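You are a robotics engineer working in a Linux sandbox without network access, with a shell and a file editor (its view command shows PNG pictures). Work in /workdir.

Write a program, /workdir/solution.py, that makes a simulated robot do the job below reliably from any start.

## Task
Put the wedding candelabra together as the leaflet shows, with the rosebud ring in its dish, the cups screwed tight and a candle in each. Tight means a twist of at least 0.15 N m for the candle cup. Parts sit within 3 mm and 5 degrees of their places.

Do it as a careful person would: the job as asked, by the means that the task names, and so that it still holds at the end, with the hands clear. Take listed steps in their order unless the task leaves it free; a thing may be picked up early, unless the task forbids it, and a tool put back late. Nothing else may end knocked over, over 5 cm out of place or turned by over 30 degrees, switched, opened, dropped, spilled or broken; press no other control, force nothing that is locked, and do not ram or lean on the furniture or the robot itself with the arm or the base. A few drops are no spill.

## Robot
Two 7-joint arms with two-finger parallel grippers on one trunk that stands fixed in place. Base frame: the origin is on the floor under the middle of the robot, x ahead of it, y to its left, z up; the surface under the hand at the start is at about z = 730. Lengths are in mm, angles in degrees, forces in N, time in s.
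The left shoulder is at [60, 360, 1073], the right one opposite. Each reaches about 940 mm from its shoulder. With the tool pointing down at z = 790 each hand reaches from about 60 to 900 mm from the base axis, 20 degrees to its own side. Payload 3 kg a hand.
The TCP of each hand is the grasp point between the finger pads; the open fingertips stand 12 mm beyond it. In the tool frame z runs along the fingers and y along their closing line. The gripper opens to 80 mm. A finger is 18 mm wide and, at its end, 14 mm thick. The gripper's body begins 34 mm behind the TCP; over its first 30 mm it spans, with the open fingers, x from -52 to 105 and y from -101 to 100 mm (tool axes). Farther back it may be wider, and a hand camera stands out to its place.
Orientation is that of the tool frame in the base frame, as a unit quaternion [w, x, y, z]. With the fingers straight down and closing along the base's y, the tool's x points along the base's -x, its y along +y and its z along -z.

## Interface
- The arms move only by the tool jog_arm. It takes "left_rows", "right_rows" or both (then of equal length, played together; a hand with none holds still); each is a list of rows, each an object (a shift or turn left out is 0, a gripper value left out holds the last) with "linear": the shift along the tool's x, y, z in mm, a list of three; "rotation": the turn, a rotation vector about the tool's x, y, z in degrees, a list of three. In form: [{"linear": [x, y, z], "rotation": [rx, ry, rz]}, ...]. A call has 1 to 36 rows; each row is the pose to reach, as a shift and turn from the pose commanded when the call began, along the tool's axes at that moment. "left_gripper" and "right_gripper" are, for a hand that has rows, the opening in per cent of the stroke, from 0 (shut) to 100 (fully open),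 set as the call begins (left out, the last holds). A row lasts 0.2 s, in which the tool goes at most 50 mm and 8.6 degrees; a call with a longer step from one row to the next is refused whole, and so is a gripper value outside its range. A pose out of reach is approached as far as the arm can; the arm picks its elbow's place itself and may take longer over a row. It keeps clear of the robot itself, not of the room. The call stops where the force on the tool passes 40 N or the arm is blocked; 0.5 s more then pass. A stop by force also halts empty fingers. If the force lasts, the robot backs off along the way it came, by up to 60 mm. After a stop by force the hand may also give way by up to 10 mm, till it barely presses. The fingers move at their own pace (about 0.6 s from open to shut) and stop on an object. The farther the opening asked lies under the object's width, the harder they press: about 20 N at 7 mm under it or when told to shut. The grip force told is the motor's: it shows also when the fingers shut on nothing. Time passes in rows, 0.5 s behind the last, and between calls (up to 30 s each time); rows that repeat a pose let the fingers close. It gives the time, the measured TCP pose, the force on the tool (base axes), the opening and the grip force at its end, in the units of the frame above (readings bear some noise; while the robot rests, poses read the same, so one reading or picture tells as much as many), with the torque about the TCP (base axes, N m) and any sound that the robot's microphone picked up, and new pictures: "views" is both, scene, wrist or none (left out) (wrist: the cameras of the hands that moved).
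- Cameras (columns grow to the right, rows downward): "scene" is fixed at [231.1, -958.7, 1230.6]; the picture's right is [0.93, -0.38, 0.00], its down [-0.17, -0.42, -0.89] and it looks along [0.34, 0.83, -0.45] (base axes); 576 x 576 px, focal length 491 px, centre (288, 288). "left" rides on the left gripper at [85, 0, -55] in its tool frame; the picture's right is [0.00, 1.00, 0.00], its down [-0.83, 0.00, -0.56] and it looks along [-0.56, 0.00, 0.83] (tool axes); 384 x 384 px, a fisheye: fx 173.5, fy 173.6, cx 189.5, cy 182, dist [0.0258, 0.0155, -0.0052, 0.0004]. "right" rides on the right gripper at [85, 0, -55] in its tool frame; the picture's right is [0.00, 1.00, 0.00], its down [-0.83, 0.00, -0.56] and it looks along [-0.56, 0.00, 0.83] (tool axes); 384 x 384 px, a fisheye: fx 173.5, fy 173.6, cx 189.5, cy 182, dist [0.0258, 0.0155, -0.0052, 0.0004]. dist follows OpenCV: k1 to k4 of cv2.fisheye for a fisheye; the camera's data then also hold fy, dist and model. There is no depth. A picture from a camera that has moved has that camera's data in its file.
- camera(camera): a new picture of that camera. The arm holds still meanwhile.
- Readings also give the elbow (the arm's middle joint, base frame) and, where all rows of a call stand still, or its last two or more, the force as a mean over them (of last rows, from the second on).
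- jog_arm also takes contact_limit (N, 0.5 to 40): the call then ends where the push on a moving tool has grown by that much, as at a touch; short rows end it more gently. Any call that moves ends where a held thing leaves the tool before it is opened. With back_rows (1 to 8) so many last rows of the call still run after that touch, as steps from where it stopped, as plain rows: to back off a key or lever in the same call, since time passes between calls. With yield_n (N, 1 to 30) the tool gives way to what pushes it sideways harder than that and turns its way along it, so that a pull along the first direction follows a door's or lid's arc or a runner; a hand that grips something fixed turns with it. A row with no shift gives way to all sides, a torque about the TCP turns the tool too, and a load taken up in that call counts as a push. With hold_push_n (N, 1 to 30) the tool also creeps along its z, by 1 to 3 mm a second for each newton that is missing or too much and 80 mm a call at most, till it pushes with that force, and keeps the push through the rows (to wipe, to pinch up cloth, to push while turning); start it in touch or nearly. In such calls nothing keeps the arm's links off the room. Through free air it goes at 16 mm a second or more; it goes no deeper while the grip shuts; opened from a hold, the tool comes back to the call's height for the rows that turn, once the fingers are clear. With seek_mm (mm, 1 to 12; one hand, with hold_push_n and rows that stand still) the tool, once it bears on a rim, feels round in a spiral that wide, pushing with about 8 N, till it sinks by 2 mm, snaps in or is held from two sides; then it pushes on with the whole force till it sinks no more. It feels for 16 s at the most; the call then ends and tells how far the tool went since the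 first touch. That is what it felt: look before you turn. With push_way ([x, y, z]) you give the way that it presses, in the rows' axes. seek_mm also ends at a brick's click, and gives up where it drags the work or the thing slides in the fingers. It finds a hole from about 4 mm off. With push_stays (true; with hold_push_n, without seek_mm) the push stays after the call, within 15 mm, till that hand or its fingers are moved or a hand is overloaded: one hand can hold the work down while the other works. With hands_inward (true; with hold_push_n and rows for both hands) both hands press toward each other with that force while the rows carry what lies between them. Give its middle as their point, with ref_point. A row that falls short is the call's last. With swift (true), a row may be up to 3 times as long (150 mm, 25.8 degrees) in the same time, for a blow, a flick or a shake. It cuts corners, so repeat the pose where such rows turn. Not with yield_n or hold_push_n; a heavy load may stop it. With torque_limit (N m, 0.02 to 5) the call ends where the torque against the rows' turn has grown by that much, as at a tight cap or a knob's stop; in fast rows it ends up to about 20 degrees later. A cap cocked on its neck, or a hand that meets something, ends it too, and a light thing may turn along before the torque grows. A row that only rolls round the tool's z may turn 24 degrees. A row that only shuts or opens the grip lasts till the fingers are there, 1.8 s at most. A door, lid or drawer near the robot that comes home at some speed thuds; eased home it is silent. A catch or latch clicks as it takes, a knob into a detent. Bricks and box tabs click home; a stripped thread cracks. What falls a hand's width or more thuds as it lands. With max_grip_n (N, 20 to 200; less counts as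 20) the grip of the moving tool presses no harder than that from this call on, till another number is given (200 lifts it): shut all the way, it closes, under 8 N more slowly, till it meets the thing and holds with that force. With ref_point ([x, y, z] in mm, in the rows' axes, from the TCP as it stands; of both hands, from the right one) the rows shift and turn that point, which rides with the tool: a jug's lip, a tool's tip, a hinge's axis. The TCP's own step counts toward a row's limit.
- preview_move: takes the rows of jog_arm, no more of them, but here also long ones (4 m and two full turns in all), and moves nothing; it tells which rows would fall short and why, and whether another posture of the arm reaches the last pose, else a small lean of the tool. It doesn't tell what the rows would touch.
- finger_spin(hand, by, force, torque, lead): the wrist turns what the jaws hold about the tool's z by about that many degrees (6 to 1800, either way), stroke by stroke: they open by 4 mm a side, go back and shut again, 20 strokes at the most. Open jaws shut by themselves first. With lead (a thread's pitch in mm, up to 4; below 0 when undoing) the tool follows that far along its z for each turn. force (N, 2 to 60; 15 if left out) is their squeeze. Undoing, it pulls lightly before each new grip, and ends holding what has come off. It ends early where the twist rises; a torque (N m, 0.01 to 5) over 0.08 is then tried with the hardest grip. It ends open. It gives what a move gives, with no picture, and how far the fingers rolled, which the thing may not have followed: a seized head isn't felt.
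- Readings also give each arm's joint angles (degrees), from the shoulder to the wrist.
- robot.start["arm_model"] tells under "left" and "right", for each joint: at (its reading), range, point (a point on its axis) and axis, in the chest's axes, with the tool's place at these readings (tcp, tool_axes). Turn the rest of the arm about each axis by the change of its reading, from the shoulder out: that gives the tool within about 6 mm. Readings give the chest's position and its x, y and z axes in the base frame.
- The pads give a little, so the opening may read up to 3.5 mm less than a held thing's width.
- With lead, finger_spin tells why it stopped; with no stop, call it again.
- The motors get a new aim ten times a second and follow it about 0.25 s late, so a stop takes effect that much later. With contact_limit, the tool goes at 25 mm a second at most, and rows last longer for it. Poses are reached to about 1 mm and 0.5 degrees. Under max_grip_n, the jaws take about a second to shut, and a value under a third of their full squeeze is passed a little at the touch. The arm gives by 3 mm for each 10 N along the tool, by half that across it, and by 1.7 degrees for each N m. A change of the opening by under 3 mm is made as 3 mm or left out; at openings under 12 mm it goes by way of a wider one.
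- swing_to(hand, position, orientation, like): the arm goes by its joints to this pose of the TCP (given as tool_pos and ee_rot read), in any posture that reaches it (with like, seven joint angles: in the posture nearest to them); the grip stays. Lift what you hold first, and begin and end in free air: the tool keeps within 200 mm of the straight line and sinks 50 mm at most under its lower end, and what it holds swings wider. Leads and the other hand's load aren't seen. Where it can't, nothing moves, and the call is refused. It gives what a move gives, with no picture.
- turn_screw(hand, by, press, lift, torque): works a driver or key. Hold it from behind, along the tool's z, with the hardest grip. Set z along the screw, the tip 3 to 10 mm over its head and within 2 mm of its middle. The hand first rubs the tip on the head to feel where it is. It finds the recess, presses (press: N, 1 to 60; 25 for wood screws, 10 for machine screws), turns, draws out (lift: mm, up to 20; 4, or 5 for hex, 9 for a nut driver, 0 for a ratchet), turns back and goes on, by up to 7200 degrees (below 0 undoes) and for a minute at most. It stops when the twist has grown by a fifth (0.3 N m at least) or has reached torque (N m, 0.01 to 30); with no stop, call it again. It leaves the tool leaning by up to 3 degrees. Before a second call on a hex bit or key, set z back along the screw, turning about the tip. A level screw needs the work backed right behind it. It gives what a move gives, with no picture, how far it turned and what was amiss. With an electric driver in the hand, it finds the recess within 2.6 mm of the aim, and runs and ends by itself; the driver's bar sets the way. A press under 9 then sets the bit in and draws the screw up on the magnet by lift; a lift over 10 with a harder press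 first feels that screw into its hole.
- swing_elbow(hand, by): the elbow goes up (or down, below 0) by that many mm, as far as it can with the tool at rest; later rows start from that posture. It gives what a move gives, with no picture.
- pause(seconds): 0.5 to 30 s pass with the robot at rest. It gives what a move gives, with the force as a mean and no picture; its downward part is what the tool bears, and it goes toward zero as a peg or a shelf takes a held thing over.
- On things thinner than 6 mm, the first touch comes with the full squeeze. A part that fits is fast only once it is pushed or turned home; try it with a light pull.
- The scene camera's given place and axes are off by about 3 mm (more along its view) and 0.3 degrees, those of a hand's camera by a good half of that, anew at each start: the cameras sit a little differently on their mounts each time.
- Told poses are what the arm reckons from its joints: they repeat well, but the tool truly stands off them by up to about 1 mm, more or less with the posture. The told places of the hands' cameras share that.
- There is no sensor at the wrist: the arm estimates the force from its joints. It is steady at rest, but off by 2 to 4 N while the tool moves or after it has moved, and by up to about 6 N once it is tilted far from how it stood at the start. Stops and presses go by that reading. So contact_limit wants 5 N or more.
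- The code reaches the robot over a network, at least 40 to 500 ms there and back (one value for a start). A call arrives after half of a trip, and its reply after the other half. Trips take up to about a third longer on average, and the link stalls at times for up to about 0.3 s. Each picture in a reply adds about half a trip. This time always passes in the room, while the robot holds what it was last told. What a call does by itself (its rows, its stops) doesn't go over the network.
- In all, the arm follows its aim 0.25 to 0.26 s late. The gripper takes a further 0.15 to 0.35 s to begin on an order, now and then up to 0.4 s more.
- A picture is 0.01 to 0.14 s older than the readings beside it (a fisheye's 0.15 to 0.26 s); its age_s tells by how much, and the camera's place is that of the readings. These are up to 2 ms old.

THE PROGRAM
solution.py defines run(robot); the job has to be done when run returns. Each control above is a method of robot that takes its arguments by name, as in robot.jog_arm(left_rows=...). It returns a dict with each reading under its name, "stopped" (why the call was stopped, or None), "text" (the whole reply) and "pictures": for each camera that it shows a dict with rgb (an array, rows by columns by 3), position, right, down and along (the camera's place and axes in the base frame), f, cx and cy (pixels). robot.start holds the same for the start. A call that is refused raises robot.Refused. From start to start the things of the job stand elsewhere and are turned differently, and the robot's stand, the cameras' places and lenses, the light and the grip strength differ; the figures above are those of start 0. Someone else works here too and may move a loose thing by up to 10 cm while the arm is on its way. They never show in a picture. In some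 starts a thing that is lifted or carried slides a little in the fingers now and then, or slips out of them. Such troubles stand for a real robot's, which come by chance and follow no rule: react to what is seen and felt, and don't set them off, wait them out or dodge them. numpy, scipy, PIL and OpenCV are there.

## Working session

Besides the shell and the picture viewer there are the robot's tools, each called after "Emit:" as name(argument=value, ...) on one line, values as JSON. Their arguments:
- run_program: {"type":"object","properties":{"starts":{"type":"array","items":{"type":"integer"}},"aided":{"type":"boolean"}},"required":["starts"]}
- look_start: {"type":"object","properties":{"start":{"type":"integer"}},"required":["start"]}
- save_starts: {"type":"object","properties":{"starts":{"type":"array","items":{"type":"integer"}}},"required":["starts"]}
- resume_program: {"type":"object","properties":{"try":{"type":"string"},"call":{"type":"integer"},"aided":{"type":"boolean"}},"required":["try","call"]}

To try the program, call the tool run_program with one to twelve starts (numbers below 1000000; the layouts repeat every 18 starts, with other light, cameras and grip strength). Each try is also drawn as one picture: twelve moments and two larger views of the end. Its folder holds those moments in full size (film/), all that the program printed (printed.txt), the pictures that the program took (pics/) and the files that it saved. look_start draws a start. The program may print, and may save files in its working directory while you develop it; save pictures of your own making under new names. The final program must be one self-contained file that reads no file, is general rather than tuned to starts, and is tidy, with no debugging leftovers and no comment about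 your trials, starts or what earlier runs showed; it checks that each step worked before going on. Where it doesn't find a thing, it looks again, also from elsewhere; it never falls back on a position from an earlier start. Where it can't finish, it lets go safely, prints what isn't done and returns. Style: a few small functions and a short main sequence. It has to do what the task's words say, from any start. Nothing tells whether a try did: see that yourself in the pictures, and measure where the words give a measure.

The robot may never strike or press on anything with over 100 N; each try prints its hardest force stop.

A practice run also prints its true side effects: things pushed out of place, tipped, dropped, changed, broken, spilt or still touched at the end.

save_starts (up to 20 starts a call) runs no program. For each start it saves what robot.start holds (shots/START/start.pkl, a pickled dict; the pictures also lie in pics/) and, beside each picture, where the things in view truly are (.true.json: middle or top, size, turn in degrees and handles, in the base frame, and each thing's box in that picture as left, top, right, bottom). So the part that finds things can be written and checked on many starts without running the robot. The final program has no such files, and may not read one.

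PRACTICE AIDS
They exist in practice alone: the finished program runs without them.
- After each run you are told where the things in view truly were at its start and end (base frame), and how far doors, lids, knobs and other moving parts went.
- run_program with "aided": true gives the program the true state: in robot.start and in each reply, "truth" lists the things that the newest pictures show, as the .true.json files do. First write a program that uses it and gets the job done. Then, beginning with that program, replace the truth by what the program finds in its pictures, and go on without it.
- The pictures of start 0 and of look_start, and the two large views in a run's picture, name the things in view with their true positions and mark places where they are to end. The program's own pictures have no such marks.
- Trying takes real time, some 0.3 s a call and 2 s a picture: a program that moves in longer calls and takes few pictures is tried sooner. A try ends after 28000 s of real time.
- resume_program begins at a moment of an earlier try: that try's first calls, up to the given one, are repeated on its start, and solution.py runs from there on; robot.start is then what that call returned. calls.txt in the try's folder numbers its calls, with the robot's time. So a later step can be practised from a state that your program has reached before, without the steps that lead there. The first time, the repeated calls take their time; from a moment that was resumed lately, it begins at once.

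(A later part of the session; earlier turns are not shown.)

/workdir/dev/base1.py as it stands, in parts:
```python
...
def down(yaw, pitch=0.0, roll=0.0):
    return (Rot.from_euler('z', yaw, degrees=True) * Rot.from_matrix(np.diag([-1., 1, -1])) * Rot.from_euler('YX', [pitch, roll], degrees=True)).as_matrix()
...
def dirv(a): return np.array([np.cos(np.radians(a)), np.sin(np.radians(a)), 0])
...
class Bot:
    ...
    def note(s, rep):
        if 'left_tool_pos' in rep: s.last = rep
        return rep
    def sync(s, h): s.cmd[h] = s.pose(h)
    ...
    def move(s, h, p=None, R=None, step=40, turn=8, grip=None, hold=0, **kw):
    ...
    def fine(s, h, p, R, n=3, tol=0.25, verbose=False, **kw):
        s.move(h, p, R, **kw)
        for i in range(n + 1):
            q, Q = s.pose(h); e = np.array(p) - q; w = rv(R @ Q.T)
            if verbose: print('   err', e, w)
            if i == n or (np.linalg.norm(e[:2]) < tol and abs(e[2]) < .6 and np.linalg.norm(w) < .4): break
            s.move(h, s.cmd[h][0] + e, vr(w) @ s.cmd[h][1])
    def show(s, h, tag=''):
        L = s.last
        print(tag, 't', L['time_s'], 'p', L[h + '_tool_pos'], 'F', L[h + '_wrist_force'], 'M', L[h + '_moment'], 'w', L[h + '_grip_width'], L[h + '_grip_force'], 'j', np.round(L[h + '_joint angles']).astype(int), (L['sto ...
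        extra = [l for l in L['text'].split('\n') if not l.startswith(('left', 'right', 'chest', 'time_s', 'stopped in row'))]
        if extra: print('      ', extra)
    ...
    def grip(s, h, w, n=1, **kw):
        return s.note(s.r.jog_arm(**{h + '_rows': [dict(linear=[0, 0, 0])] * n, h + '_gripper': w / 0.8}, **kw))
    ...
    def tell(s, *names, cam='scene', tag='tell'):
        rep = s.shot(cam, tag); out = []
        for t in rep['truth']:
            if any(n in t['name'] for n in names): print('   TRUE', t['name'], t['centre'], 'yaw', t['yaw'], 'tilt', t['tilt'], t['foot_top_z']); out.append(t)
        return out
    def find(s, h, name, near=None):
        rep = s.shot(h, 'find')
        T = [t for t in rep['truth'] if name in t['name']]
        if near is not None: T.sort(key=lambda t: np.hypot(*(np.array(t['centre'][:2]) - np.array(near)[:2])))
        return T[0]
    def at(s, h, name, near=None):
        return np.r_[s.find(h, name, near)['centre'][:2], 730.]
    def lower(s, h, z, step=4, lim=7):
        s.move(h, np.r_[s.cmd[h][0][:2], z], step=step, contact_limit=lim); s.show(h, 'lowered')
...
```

View /workdir/tmp/a.png

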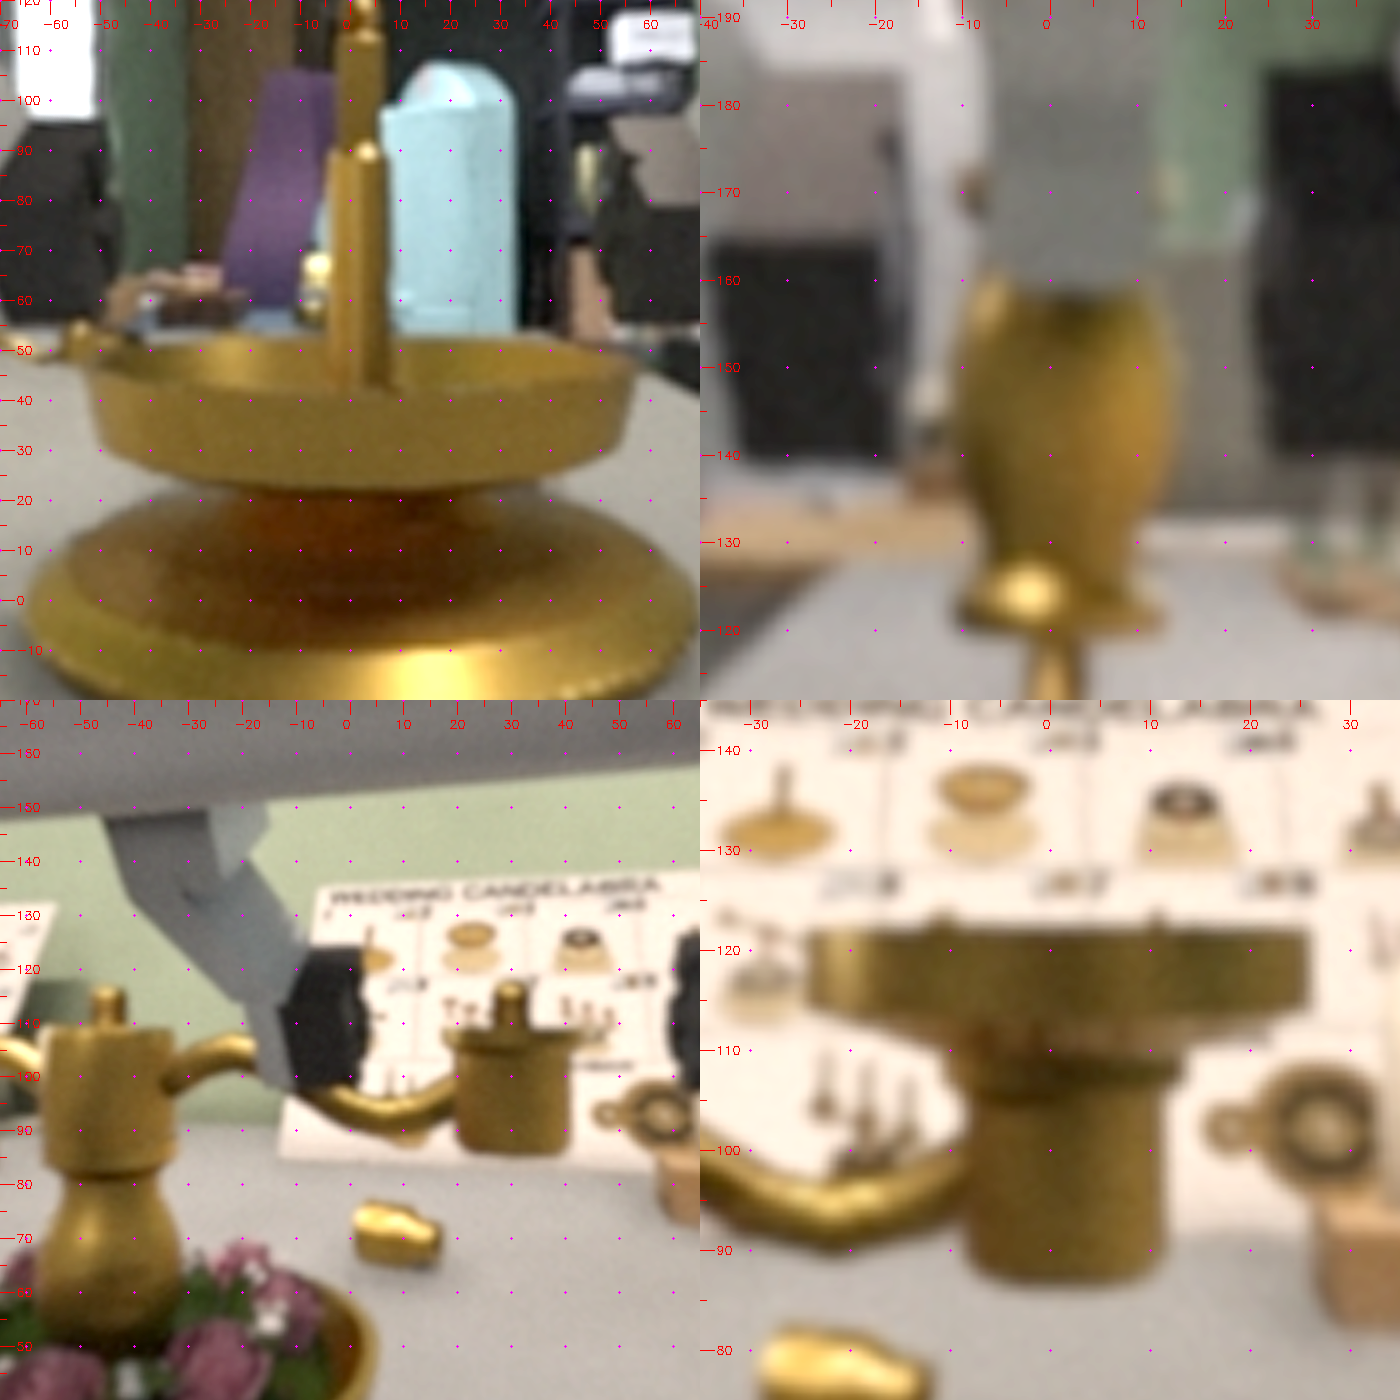

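```bash
cd /workdir; cat > dev/e12.py <<'E'
def run(robot):
    b = Bot(robot); h = 'right'
    b.tell('bar', 'pan', cam=h)
    F = b.at(h, 'foot'); S = F - [0, 77.5, 0]
    t = b.find(h, 'cup', [436, -304]); C = np.array(t['centre']); C[2] = 744.5; ax = dirv(t['yaw'])
    R = down(t['yaw'] - 180, 42)
    G = C - ax * 7 - R[:, 2] * 2
    b.move(h, G + 100 * Z, R, grip=50); b.fine(h, G, R, step=15, n=2); b.show(h); b.grip(h, 0); b.show(h, 'cup')
    b.tell('cup', cam=h)
    b.rel(h, [0, 0, 170], step=20); b.tell('cup', cam=h, tag='cup held')
    R2 = down(0, -48)
    rel = R.T @ (C + ax * 18 - G)
    b.fine(h, S + 130 * Z - R2 @ rel, R2, step=20); b.show(h); b.tell('cup', cam=h, tag='cup over')
    b.lower(h, 838 - (R2 @ rel)[2], step=3, lim=6); b.tell('cup', cam=h, tag='cup on')
    b.grip(h, 45); b.tell('cup', cam=h, tag='cup free')
    b.move(h, b.cmd[h][0] - R2[:, 2] * 40, step=10); b.rel(h, [0, 0, 100]); b.move(h, S + 200 * Z, down(0))
    t = b.find(h, 'cup', S); print(t)
    top = t['foot_top_z'][1]
    b.fine(h, np.r_[S[:2], top - 4], down(0), step=10); b.show(h)
    for i in range(4):
        b.note(robot.finger_spin(hand=h, by=720, lead=1.0, torque=0.25)); b.sync(h); b.show(h, 'spin'); print(b.find(h, 'cup', S))
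E
cat dev/base1.py dev/e12.py > solution.py
```

```text
(no output)
```

Emit:
resume_program(try="013_start0", call=126, aided=true)

```text
start 0: the program ran to its end; ended at 268 s after 36 calls; force stops 1, the hardest at 40 N; side effects: drip pan is still touched; picture: runs/014_start0/film.png
truly, at the start (base frame, mm): candelabra foot middle [436.0, -96.0, 789.0], turned -65.0 degrees; flower dish middle [634.0, 91.0, 738.0], turned -15.0 degrees; rosebud ring middle [740.0, -102.0, 742.0], turned 15.0 degrees; column sleeve middle [793.0, 179.0, 757.0], turned 163.0 degrees; candelabra arm bar middle [632.0, -409.0, 745.0], turned -4.0 degrees; drip pan middle [598.0, -222.0, 736.0], turned 60.0 degrees; taper candle middle [704.0, -204.0, 793.0], turned -94.0 degrees; drip pan middle [930.0, -388.0, 736.0], turned 155.0 degrees; taper candle middle [699.0, -269.0, 793.0], turned -94.0 degrees; drip pan middle [561.0, -512.0, 736.0], turned 44.0 degrees; taper candle middle [695.0, -334.0, 793.0], turned -94.0 degrees; candle cup middle [436.0, -304.0, 744.0], turned 159.0 degrees; candle cup middle [657.0, -488.0, 744.0], turned 37.0 degrees; candle cup middle [577.0, -32.0, 744.0], turned -108.0 degrees; leaflet middle [911.0, -103.0, 863.0], turned -89.0 degrees; candle rack middle [699.0, -269.0, 747.0], turned -94.0 degrees
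truly, at the end (base frame, mm): candelabra foot middle [381.0, 0.0, 789.0], turned 0.0 degrees; flower dish middle [381.0, 0.0, 770.0], turned -15.0 degrees; rosebud ring middle [381.0, 0.0, 777.0], turned 105.0 degrees; column sleeve middle [381.0, 0.0, 792.0], turned 165.0 degrees; candelabra arm bar middle [381.0, 0.0, 834.0], turned 90.0 degrees; drip pan middle [381.0, -1.0, 847.0], turned 60.0 degrees; taper candle middle [703.0, -205.0, 793.0], turned -96.0 degrees; drip pan middle [930.0, -388.0, 736.0], turned 155.0 degrees; taper candle middle [699.0, -269.0, 793.0], turned -94.0 degrees; drip pan middle [373.0, -80.0, 849.0], turned 59.0 degrees; taper candle middle [695.0, -334.0, 793.0], turned -94.0 degrees; candle cup middle [357.0, -79.0, 854.0], turned 160.0 degrees; candle cup middle [657.0, -488.0, 744.0], turned 37.0 degrees; candle cup middle [577.0, -32.0, 744.0], turned -108.0 degrees; pink potted plant middle [560.0, 402.0, 766.0], turned -90.0 degrees; yellow potted plant middle [560.0, 324.0, 766.0], turned -90.0 degrees
est at 40 N']
   TRUE candle cup [381.0, -73.0, 863.0] yaw -180.0 tilt 27 [840.0, 886.0]
   TRUE candle cup [657.0, -488.0, 744.0] yaw 37.0 tilt 90 [730.0, 759.0]
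   TRUE candle cup [577.0, -32.0, 744.0] yaw -108.0 tilt 90 [730.0, 759.0]
   TRUE candle cup [379.0, -78.0, 860.0] yaw 179.0 tilt 52 [834.0, 886.0]
   TRUE candle cup [657.0, -488.0, 744.0] yaw 37.0 tilt 90 [730.0, 759.0]
   TRUE candle cup [577.0, -32.0, 744.0] yaw -108.0 tilt 90 [730.0, 759.0]
{'name': 'candle cup', 'centre': [371.0, -76.0, 858.0], 'size': [29.0, 29.0, 36.0], 'yaw': -174.0, 'tilt': 63, 'foot_top_z': [832.0, 883.0]}
 t 257.8 p [380.5, -77.4, 879.8] F [-0.5, 3.9, -2.5] M [-0.34, -0.03, -0.1] w 45.2 0.0 j [ 20   1  21 151  -1  28  42] 
       ['stops so far: 1, the hardest at 40 N']
spin t 260.7 p [380.3, -78.3, 880.3] F [-1.2, 2.7, -1.5] M [-0.19, -0.01, -0.07] w 0.0 15.0 j [ 20   0  21 152   0  27  41] the jaws are shut, and hold nothing
       ['stops so far: 1, the hardest at 40 N', 'fingers rolled: 0.0', 'strokes: 0', 'stopped: the jaws are shut, and hold nothing']
{'name': 'candle cup', 'centre': [357.0, -79.0, 854.0], 'size': [29.0, 29.0, 36.0], 'yaw': 160.0, 'tilt': 83, 'foot_top_z': [833.0, 875.0]}
spin t 263.0 p [380.3, -78.3, 880.4] F [-1.2, 2.7, -1.5] M [-0.19, -0.01, -0.07] w 0.0 15.7 j [ 20   0  21 152   0  27  41] the jaws are shut, and hold nothing
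       ['stops so far: 1, the hardest at 40 N', 'fingers rolled: 0.0', 'strokes: 0', 'stopped: the jaws are shut, and hold nothing']
{'name': 'candle cup', 'centre': [357.0, -79.0, 854.0], 'size': [29.0, 29.0, 36.0], 'yaw': 160.0, 'tilt': 83, 'foot_top_z': [833.0, 874.0]}
spin t 265.2 p [380.3, -78.3, 880.4] F [-1.3, 2.6, -1.4] M [-0.18, -0.02, -0.07] w 0.0 15.5 j [ 20   0  21 152   0  27  41] the jaws are shut, and hold nothing
       ['stops so far: 1, the hardest at 40 N', 'fingers rolled: 0.0', 'strokes: 0', 'stopped: the jaws are shut, and hold nothing']
{'name': 'candle cup', 'centre': [357.0, -79.0, 854.0], 'size': [29.0, 29.0, 36.0], 'yaw': 160.0, 'tilt': 83, 'foot_top_z': [833.0, 874.0]}
spin t 267.4 p [380.3, -78.3, 880.4] F [-1.1, 2.6, -1.4] M [-0.18, 0.0, -0.07] w 0.0 15.1 j [ 20   0  21 152   0  27  41] the jaws are shut, and hold nothing
       ['stops so far: 1, the hardest at 40 N', 'fingers rolled: 0.0', 'strokes: 0', 'stopped: the jaws are shut, and hold nothing']
{'name': 'candle cup', 'centre': [357.0, -79.0, 854.0], 'size': [29.0, 29.0, 36.0], 'yaw': 160.0, 'tilt': 83, 'foot_top_z': [833.0, 874.0]}
```

```bash
cd /workdir; cat $(ls -d runs/* | tail -1)/printed.txt | grep -v 'stops so far.*N..$' | head -32; tail -1 $(ls -d runs/* | tail -1)/calls.txt
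```

```text
   TRUE candelabra arm bar [381.0, 0.0, 834.0] yaw 90.0 tilt 0 [819.0, 849.0]
   TRUE drip pan [381.0, 0.0, 847.0] yaw 60.0 tilt 0 [841.0, 853.0]
   TRUE drip pan [930.0, -388.0, 736.0] yaw 155.0 tilt 0 [730.0, 742.0]
   TRUE drip pan [381.0, -77.0, 847.0] yaw 44.0 tilt 0 [841.0, 853.0]
 t 235.2 p [443.1, -307.0, 746.1] F [1.4, 2.3, -1.3] M [0.03, 0.13, 0.46] w 50.0 0.0 j [  0  33   1 128  17  60   9] 
cup t 236.9 p [443.3, -307.1, 746.1] F [0.7, 2.2, -1.7] M [0.21, 0.06, 0.46] w 34.4 19.8 j [  1  33   1 127  16  60   9] 
   TRUE candle cup [436.0, -302.0, 745.0] yaw 178.0 tilt 89 [729.0, 760.0]
   TRUE candle cup [657.0, -488.0, 744.0] yaw 37.0 tilt 90 [730.0, 759.0]
   TRUE candle cup [577.0, -32.0, 744.0] yaw -108.0 tilt 90 [730.0, 759.0]
   TRUE candle cup [436.0, -300.0, 915.0] yaw 177.0 tilt 89 [899.0, 930.0]
   TRUE candle cup [657.0, -488.0, 744.0] yaw 37.0 tilt 90 [730.0, 759.0]
   TRUE candle cup [577.0, -32.0, 744.0] yaw -108.0 tilt 90 [730.0, 759.0]
 t 245.1 p [380.0, -77.5, 885.4] F [-1.3, 0.1, -1.5] M [0.06, -0.22, -0.1] w 34.4 20.2 j [-40 -53  94 164 -32 -16 102] 
   TRUE candle cup [381.0, -75.0, 877.0] yaw -180.0 tilt 26 [854.0, 900.0]
   TRUE candle cup [657.0, -488.0, 744.0] yaw 37.0 tilt 90 [730.0, 759.0]
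   TRUE candle cup [577.0, -32.0, 744.0] yaw -108.0 tilt 90 [730.0, 759.0]
lowered t 247.3 p [379.7, -76.5, 871.3] F [-0.6, 2.9, -0.3] M [0.24, -0.26, -0.08] w 34.4 19.9 j [-42 -54  99 164 -26 -18  99] stopped in row 8 (right hand): the force on the tool changed by as muc
   TRUE candle cup [381.0, -73.0, 863.0] yaw -180.0 tilt 27 [840.0, 886.0]
   TRUE candle cup [657.0, -488.0, 744.0] yaw 37.0 tilt 90 [730.0, 759.0]
   TRUE candle cup [577.0, -32.0, 744.0] yaw -108.0 tilt 90 [730.0, 759.0]
   TRUE candle cup [379.0, -78.0, 860.0] yaw 179.0 tilt 52 [834.0, 886.0]
   TRUE candle cup [657.0, -488.0, 744.0] yaw 37.0 tilt 90 [730.0, 759.0]
   TRUE candle cup [577.0, -32.0, 744.0] yaw -108.0 tilt 90 [730.0, 759.0]
{'name': 'candle cup', 'centre': [371.0, -76.0, 858.0], 'size': [29.0, 29.0, 36.0], 'yaw': -174.0, 'tilt': 63, 'foot_top_z': [832.0, 883.0]}
 t 257.8 p [380.5, -77.4, 879.8] F [-0.5, 3.9, -2.5] M [-0.34, -0.03, -0.1] w 45.2 0.0 j [ 20   1  21 151  -1  28  42] 
spin t 260.7 p [380.3, -78.3, 880.3] F [-1.2, 2.7, -1.5] M [-0.19, -0.01, -0.07] w 0.0 15.0 j [ 20   0  21 152   0  27  41] the jaws are shut, and hold nothing
       ['stops so far: 1, the hardest at 40 N', 'fingers rolled: 0.0', 'strokes: 0', 'stopped: the jaws are shut, and hold nothing']
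{'name': 'candle cup', 'centre': [357.0, -79.0, 854.0], 'size': [29.0, 29.0, 36.0], 'yaw': 160.0, 'tilt': 83, 'foot_top_z': [833.0, 875.0]}
spin t 263.0 p [380.3, -78.3, 880.4] F [-1.2, 2.7, -1.5] M [-0.19, -0.01, -0.07] w 0.0 15.7 j [ 20   0  21 152   0  27  41] the jaws are shut, and hold nothing
       ['stops so far: 1, the hardest at 40 N', 'fingers rolled: 0.0', 'strokes: 0', 'stopped: the jaws are shut, and hold nothing']
{'name': 'candle cup', 'centre': [357.0, -79.0, 854.0], 'size': [29.0, 29.0, 36.0], 'yaw': 160.0, 'tilt': 83, 'foot_top_z': [833.0, 874.0]}
spin t 265.2 p [380.3, -78.3, 880.4] F [-1.3, 2.6, -1.4] M [-0.18, -0.02, -0.07] w 0.0 15.5 j [ 20   0  21 152   0  27  41] the jaws are shut, and hold nothing
162 267.5 s camera
```

```bash
cd /workdir && ls && ls dev tries 2>/dev/null | head -60 && cat dev/base1.py && cat dev/e11.py && cat dev/e12.py
```

```text
dev
layouts.py
pics
runs
shots
solution.py
start0
tmp
dev:
base0.py
base1.py
e1.py
e10.py
e11.py
e12.py
e2.py
e3.py
e4.py
e5.py
e6.py
e7.py
e8.py
e9.py
vis.py
import numpy as np, pickle, time, cv2
from scipy.spatial.transform import Rotation as Rot
np.set_printoptions(precision=2, suppress=True, linewidth=200)
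def down(yaw, pitch=0.0, roll=0.0):
    return (Rot.from_euler('z', yaw, degrees=True) * Rot.from_matrix(np.diag([-1., 1, -1])) * Rot.from_euler('YX', [pitch, roll], degrees=True)).as_matrix()
def rv(R): return Rot.from_matrix(R).as_rotvec(degrees=True)
def vr(w): return Rot.from_rotvec(w, degrees=True).as_matrix()
def dirv(a): return np.array([np.cos(np.radians(a)), np.sin(np.radians(a)), 0])
Z = np.array([0, 0, 1.])
class Bot:
    def __init__(s, robot):
        s.r = robot; s.last = robot.start; s.shots = []
        if 'left_tool_pos' not in s.last: s.last = robot.pause(seconds=0.5)
        s.cmd = {h: s.pose(h) for h in ('left', 'right')}
    def note(s, rep):
        if 'left_tool_pos' in rep: s.last = rep
        return rep
    def sync(s, h): s.cmd[h] = s.pose(h)
    def pose(s, h):
        q = s.last[h + '_ee_rot']
        return np.array(s.last[h + '_tool_pos']), Rot.from_quat([*q[1:], q[0]]).as_matrix()
    def move(s, h, p=None, R=None, step=40, turn=8, grip=None, hold=0, **kw):
        p0, R0 = s.cmd[h]
        p = p0 if p is None else np.array(p, float); R = R0 if R is None else R
        d = R0.T @ (p - p0); w = rv(R0.T @ R)
        n = max(1, int(np.ceil(max(np.linalg.norm(d) / step, np.linalg.norm(w) / turn))))
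        m = min(n, 36 - hold)
        rows = [dict(linear=list(d * k / n), rotation=list(w * k / n)) for k in range(1, m + 1)]
        rows += [rows[-1]] * hold
        a = {h + '_rows': rows}
        if grip is not None: a[h + '_gripper'] = grip / 0.8
        rep = s.note(s.r.jog_arm(**a, **kw))
        s.cmd[h] = (p0 + R0 @ d * m / n, R0 @ vr(w * m / n))
        if rep['stopped'] or 'hold_push_n' in kw or np.linalg.norm(s.cmd[h][0] - s.pose(h)[0]) > 8: s.sync(h)
        if m < n and not rep['stopped']: return s.move(h, p, R, step, turn, None, hold, **kw)
        return rep
    def fine(s, h, p, R, n=3, tol=0.25, verbose=False, **kw):
        s.move(h, p, R, **kw)
        for i in range(n + 1):
            q, Q = s.pose(h); e = np.array(p) - q; w = rv(R @ Q.T)
            if verbose: print('   err', e, w)
            if i == n or (np.linalg.norm(e[:2]) < tol and abs(e[2]) < .6 and np.linalg.norm(w) < .4): break
            s.move(h, s.cmd[h][0] + e, vr(w) @ s.cmd[h][1])
    def show(s, h, tag=''):
        L = s.last
        print(tag, 't', L['time_s'], 'p', L[h + '_tool_pos'], 'F', L[h + '_wrist_force'], 'M', L[h + '_moment'], 'w', L[h + '_grip_width'], L[h + '_grip_force'], 'j', np.round(L[h + '_joint angles']).astype(int), (L['stopped'] or '')[:70])
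        extra = [l for l in L['text'].split('\n') if not l.startswith(('left', 'right', 'chest', 'time_s', 'stopped in row'))]
        if extra: print('      ', extra)
    def shot(s, cam, tag=''):
        rep = s.r.camera(camera=cam)
        s.shots.append(dict(tag=tag, cam=cam, pic=rep['pictures'][cam], truth=rep.get('truth'), read={k: v for k, v in s.last.items() if k not in ('pictures', 'truth', 'arm_model')}))
        pickle.dump(s.shots, open('shots.pkl', 'wb'))
        return rep
    def grip(s, h, w, n=1, **kw):
        return s.note(s.r.jog_arm(**{h + '_rows': [dict(linear=[0, 0, 0])] * n, h + '_gripper': w / 0.8}, **kw))
    def rel(s, h, d, **kw):
        return s.move(h, s.cmd[h][0] + np.array(d), None, **kw)
    def tell(s, *names, cam='scene', tag='tell'):
        rep = s.shot(cam, tag); out = []
        for t in rep['truth']:
            if any(n in t['name'] for n in names): print('   TRUE', t['name'], t['centre'], 'yaw', t['yaw'], 'tilt', t['tilt'], t['foot_top_z']); out.append(t)
        return out
    def find(s, h, name, near=None):
        rep = s.shot(h, 'find')
        T = [t for t in rep['truth'] if name in t['name']]
        if near is not None: T.sort(key=lambda t: np.hypot(*(np.array(t['centre'][:2]) - np.array(near)[:2])))
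        return T[0]
    def at(s, h, name, near=None):
        return np.r_[s.find(h, name, near)['centre'][:2], 730.]
    def lower(s, h, z, step=4, lim=7):
        s.move(h, np.r_[s.cmd[h][0][:2], z], step=step, contact_limit=lim); s.show(h, 'lowered')
    def sideview(s, h, target, yaw, d, pitch=-35, tag='side'):
        R = down(yaw, pitch); p = np.array(target) - d * dirv(yaw) - R @ np.array([85., 0, -55])
        s.move(h, p + 100 * Z - 40 * dirv(yaw), R); s.move(h, p, R); s.shot(h, tag); s.move(h, p + 100 * Z - 40 * dirv(yaw), R)
def run(robot):
    b = Bot(robot); h = 'left'
    b.move('right', [400, -500, 1000], down(0))
    b.move(h, [436, -96, 900], down(-65), grip=30); b.fine(h, [436, -96, 834], down(-65), n=1); b.grip(h, 0)
    b.rel(h, [0, 0, 30], step=10); b.fine(h, [380, 0, 860], down(0), step=20); b.lower(h, 825); b.grip(h, 30); b.rel(h, [0, 0, 100])
    F = b.at(h, 'foot')
    D = np.array([634., 91, 730]); R = down(0, 42)
    b.move(h, [600, 90, 880], R, grip=60); b.move(h, D + 60 * Z); b.fine(h, D + 19 * Z, R, n=1, step=10); b.grip(h, 80)
    b.rel(h, [0, 0, 150], step=20); b.fine(h, F + 144 * Z, R, step=20); b.lower(h, 776); b.grip(h, 55); b.rel(h, [0, 0, 130], step=20)
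    b.move(h, [400, 300, 950], down(-90)); b.sideview(h, F + 70 * Z, -90, 190, tag='dish')
    b.move(h, [400, 400, 950], down(0))
    h = 'right'; G = np.array([740., -102, 730])
    b.move(h, [650, -150, 950], down(-90), grip=0); b.move(h, G + 80 * Z); b.move(h, G + 17 * Z, step=10); b.grip(h, 40)
    b.rel(h, [0, 0, 150], step=20); b.move(h, [480, -200, 900], down(0), step=20); b.move(h, [480, -200, 748], step=20); b.grip(h, 0); b.rel(h, [0, 0, 60])
    D = b.at(h, 'ring')
    b.move(h, D + 80 * Z, R); b.fine(h, D + 32.5 * Z, R, n=1, step=10); b.grip(h, 40)
    b.rel(h, [0, 0, 140], step=20); b.fine(h, F + 165 * Z, R, step=20); b.lower(h, 807.5, lim=8); b.grip(h, 10); b.grip(h, 20); b.rel(h, [0, 0, 100], step=20)
    b.move(h, [400, -400, 950], down(0))
    h = 'left'; S = np.array([793., 179, 730]); R = down(0)
    b.move(h, [700, 200, 900], R, grip=45); b.move(h, S + 100 * Z, R)
    b.fine(h, S + 52 * Z, R, n=1, step=10); b.grip(h, 0); b.show(h, 'sleeve')
    b.rel(h, [-30, 0, 140], step=20); b.fine(h, F + (52 + 125) * Z, R, step=20); b.show(h)
    b.sideview('right', F + 150 * Z + [0, -100, 0], 90, 100, tag='sleeve')
    b.move('right', [400, -400, 950], down(0))
    b.lower(h, 816.5); b.grip(h, 45); b.rel(h, [0, 0, 70], step=20); b.move(h, [400, 400, 950], down(0))
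    h = 'right'; B = np.array([632., -409, 730]); R = down(-4)
    b.move(h, B + 150 * Z, R, grip=45); b.move(h, B + 60 * Z, R); b.fine(h, B + 17 * Z, R, n=1, step=10); b.grip(h, 0); b.show(h, 'bar')
    b.rel(h, [0, 0, 160], step=20); b.fine(h, F + 142 * Z, down(90), step=20); b.lower(h, 827, step=3); b.grip(h, 45); b.rel(h, [0, 0, 70], step=20); b.tell('bar', cam=h)
    b.move(h, [400, -200, 950], down(0)); b.sideview(h, F + 110 * Z + [0, -78, 0], 0, 125, tag='bar end'); b.move(h, [400, -200, 950], down(0))
    for P, S in (([598., -222, 730], F), ([561., -512, 730], F - [0, 78, 0])):
        P = np.array(P); R = down(90)
        b.move(h, [500, -300, 950], R, grip=66); b.move(h, P + 150 * Z, R)
        b.fine(h, P + 14 * Z, R, n=1, step=20); b.grip(h, 0); b.show(h, 'pan')
        b.rel(h, [0, 0, 160], step=20); b.fine(h, S + 142 * Z, R, step=20); b.lower(h, 848, step=3, lim=6)
        b.grip(h, 66); b.rel(h, [0, 0, 70], step=20); b.tell('pan', cam=h, tag='pan on')
    b.move(h, [400, -200, 950], down(0)); b.sideview(h, F + 120 * Z + [0, -78, 0], 0, 135, tag='pan'); b.move(h, [400, -250, 950], down(0))
def run(robot):
    b = Bot(robot); h = 'right'
    b.tell('bar', 'pan', cam=h)
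    F = b.at(h, 'foot'); S = F - [0, 77.5, 0]
    t = b.find(h, 'cup', [436, -304]); C = np.array(t['centre']); C[2] = 744.5; ax = dirv(t['yaw'])
    R = down(t['yaw'] - 180, 42)
    G = C - ax * 7 - R[:, 2] * 2
    b.move(h, G + 100 * Z, R, grip=50); b.fine(h, G, R, step=15, n=2); b.show(h); b.grip(h, 0); b.show(h, 'cup')
    b.tell('cup', cam=h)
    b.rel(h, [0, 0, 170], step=20); b.tell('cup', cam=h, tag='cup held')
    R2 = down(0, -48)
    rel = R.T @ (C + ax * 18 - G)
    b.fine(h, S + 130 * Z - R2 @ rel, R2, step=20); b.show(h); b.tell('cup', cam=h, tag='cup over')
    b.lower(h, 838 - (R2 @ rel)[2], step=3, lim=6); b.tell('cup', cam=h, tag='cup on')
    b.grip(h, 45); b.tell('cup', cam=h, tag='cup free')
    b.move(h, b.cmd[h][0] - R2[:, 2] * 40, step=10); b.rel(h, [0, 0, 100]); b.move(h, S + 200 * Z, down(0))
    t = b.find(h, 'cup', S); print(t)
    top = t['foot_top_z'][1]
    b.fine(h, np.r_[S[:2], top - 4], down(0), step=10); b.show(h)
    for i in range(4):
        b.note(robot.finger_spin(hand=h, by=720, lead=1.0, torque=0.25)); b.sync(h); b.show(h, 'spin'); print(b.find(h, 'cup', S))
```

```bash
cd /workdir && cat dev/vis.py && cat layouts.py
```

```text
import numpy as np, cv2, pickle, glob, json
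def project(pic, P):
    P=np.asarray(P,float)-pic['position']
    x,y,z=P@pic['right'],P@pic['down'],P@pic['along']
    if pic.get('model')=='fisheye':
        r=np.hypot(x,y); th=np.arctan2(r,z); k=pic['dist']; t2=th*th
        s=th*(1+t2*(k[0]+t2*(k[1]+t2*(k[2]+t2*k[3]))))/np.maximum(r,1e-9)
        return np.stack([pic['cx']+pic['f']*x*s,pic['cy']+pic['fy']*y*s],-1)
    return np.stack([pic['cx']+pic['f']*x/z,pic['cy']+pic['f']*y/z],-1)
def ortho(pic, c, ex, ey, w, h, res):
    u=(np.arange(int(w/res))+.5)*res-w/2; v=(np.arange(int(h/res))+.5)*res-h/2
    P=np.array(c,float)+u[None,:,None]*np.array(ex,float)+v[:,None,None]*np.array(ey,float)
    m=project(pic,P).astype(np.float32)
    return cv2.remap(pic['rgb'],m[...,0],m[...,1],cv2.INTER_CUBIC)
def facing(pic,c,size,n=600,up=(0,0,1)):
    d=np.array(c,float)-pic['position']; d/=np.linalg.norm(d)
    ex=np.cross(d,up); ex/=np.linalg.norm(ex); ey=np.cross(d,ex)
    return ortho(pic,c,ex,ey,size,size,size/n)[:n,:n]
def bright(im,g=1.0):
    return np.clip(255*(im/255.)**g*1.3,0,255).astype(np.uint8)
def save(name,im): cv2.imwrite('/workdir/tmp/'+name,np.ascontiguousarray(im[...,::-1]))
def grid(ims,n):
    H=max(i.shape[0] for i in ims);W=max(i.shape[1] for i in ims)
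    ims=[np.pad(i,((0,H-i.shape[0]),(0,W-i.shape[1]),(0,0))) for i in ims]
    ims=ims+[ims[0]*0]*(-len(ims)%n)
    return np.vstack([np.hstack(ims[i:i+n]) for i in range(0,len(ims),n)])
def ruled(im,size,off=(0,0),step=5,lab=10):
    im=im.copy(); n=im.shape[0]; k=n/size
    for v in np.arange(-200,1300,step):
        x=int((v-off[0]+size/2)*k); y=int((off[1]-v+size/2)*k)
        L=14 if v%lab==0 else 6
        if 0<=x<n:
            cv2.line(im,(x,0),(x,L),(255,0,0))
            if v%lab==0: cv2.putText(im,str(v),(x-8,28),0,.4,(255,0,0))
        if 0<=y<n:
            cv2.line(im,(0,y),(L,y),(255,0,0))
            if v%lab==0: cv2.putText(im,str(v),(16,y+4),0,.4,(255,0,0))
    for u in np.arange(-200,1300,lab):
        for v in np.arange(-200,1300,lab):
            x=int((u-off[0]+size/2)*k); y=int((off[1]-v+size/2)*k)
            if 0<=x<n and 0<=y<n: cv2.circle(im,(x,y),1,(255,0,255),-1)
    return im
def side(pic,c,size,n=700,off=None,**kw):
    d=np.array(c,float)-pic['position']; d[2]=0; d/=np.linalg.norm(d)
    im=ortho(pic,c,np.cross(d,[0,0,1]),[0,0,-1],size,size,size/n)[:n,:n]
    return ruled(bright(im,.8),size,(0,c[2]-730) if off is None else off,**kw)
import json,pickle,numpy as np,cv2
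def things(s):
    d={}
    for c in ['scene','left','right']:
        for t in json.load(open(f'/workdir/shots/{s}/pics/000_{c}.true.json'))['things']:
            d[(t['name'],tuple(t['centre']))]=t
    return [d[k] for k in sorted(d)]
if __name__=='__main__':
    tiles=[]
    for s in range(18):
        im=np.full((330,480,3),255,np.uint8)
        P=lambda x,y:(int((520-y)*0.4),int((1080-x)*0.4))
        for x in range(300,1100,100): cv2.line(im,P(x,520),P(x,-680),(230,230,230))
        for y in range(-600,600,100): cv2.line(im,P(260,y),P(1080,y),(230,230,230) if y else (180,180,180))
        T=things(s)
        for t in T:
            x,y,_=t['centre'];a,b,c=t['size'];w=np.radians(t['yaw'])
            n=t['name']
            if n in('candelabra foot','flower dish','rosebud ring','column sleeve','drip pan','taper candle'):
                col={'candelabra foot':(0,0,255),'flower dish':(0,150,200),'rosebud ring':(0,150,0),'column sleeve':(255,0,0),'drip pan':(0,100,150),'taper candle':(0,0,0)}[n]
                cv2.circle(im,P(x,y),int(a*.2),col,1)
            else:
                if n=='candle cup': a,b=36,29
                pts=[P(x+u*a/2*np.cos(w)-v*b/2*np.sin(w),y+u*a/2*np.sin(w)+v*b/2*np.cos(w)) for u,v in[(1,1),(1,-1),(-1,-1),(-1,1)]]
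                cv2.polylines(im,[np.array(pts)],True,(200,0,200) if n=='candle cup' else (0,0,0))
                if n=='candle cup': cv2.line(im,P(x,y),P(x+40*np.cos(w),y+40*np.sin(w)),(200,0,200))
        cv2.putText(im,str(s),(5,20),0,0.7,(0,0,0),2);cv2.rectangle(im,(0,0),(479,329),(0,0,0))
        tiles.append(im)
        from collections import Counter
        print(s,[ (t['name'],t['centre'][:2],t['yaw']) for t in T if t['name'] in('leaflet','candle rack','candelabra foot')],{k:v for k,v in Counter(t['name'] for t in T).items() if k in('drip pan','candle cup')}, set(t['tilt'] for t in T if t['name'] not in ('candle cup',)))
    tiles+= [tiles[0]*0]*2
    cv2.imwrite('tmp/lay.png',np.vstack([np.hstack(tiles[4*r:4*r+4]) for r in range(5)]))
```

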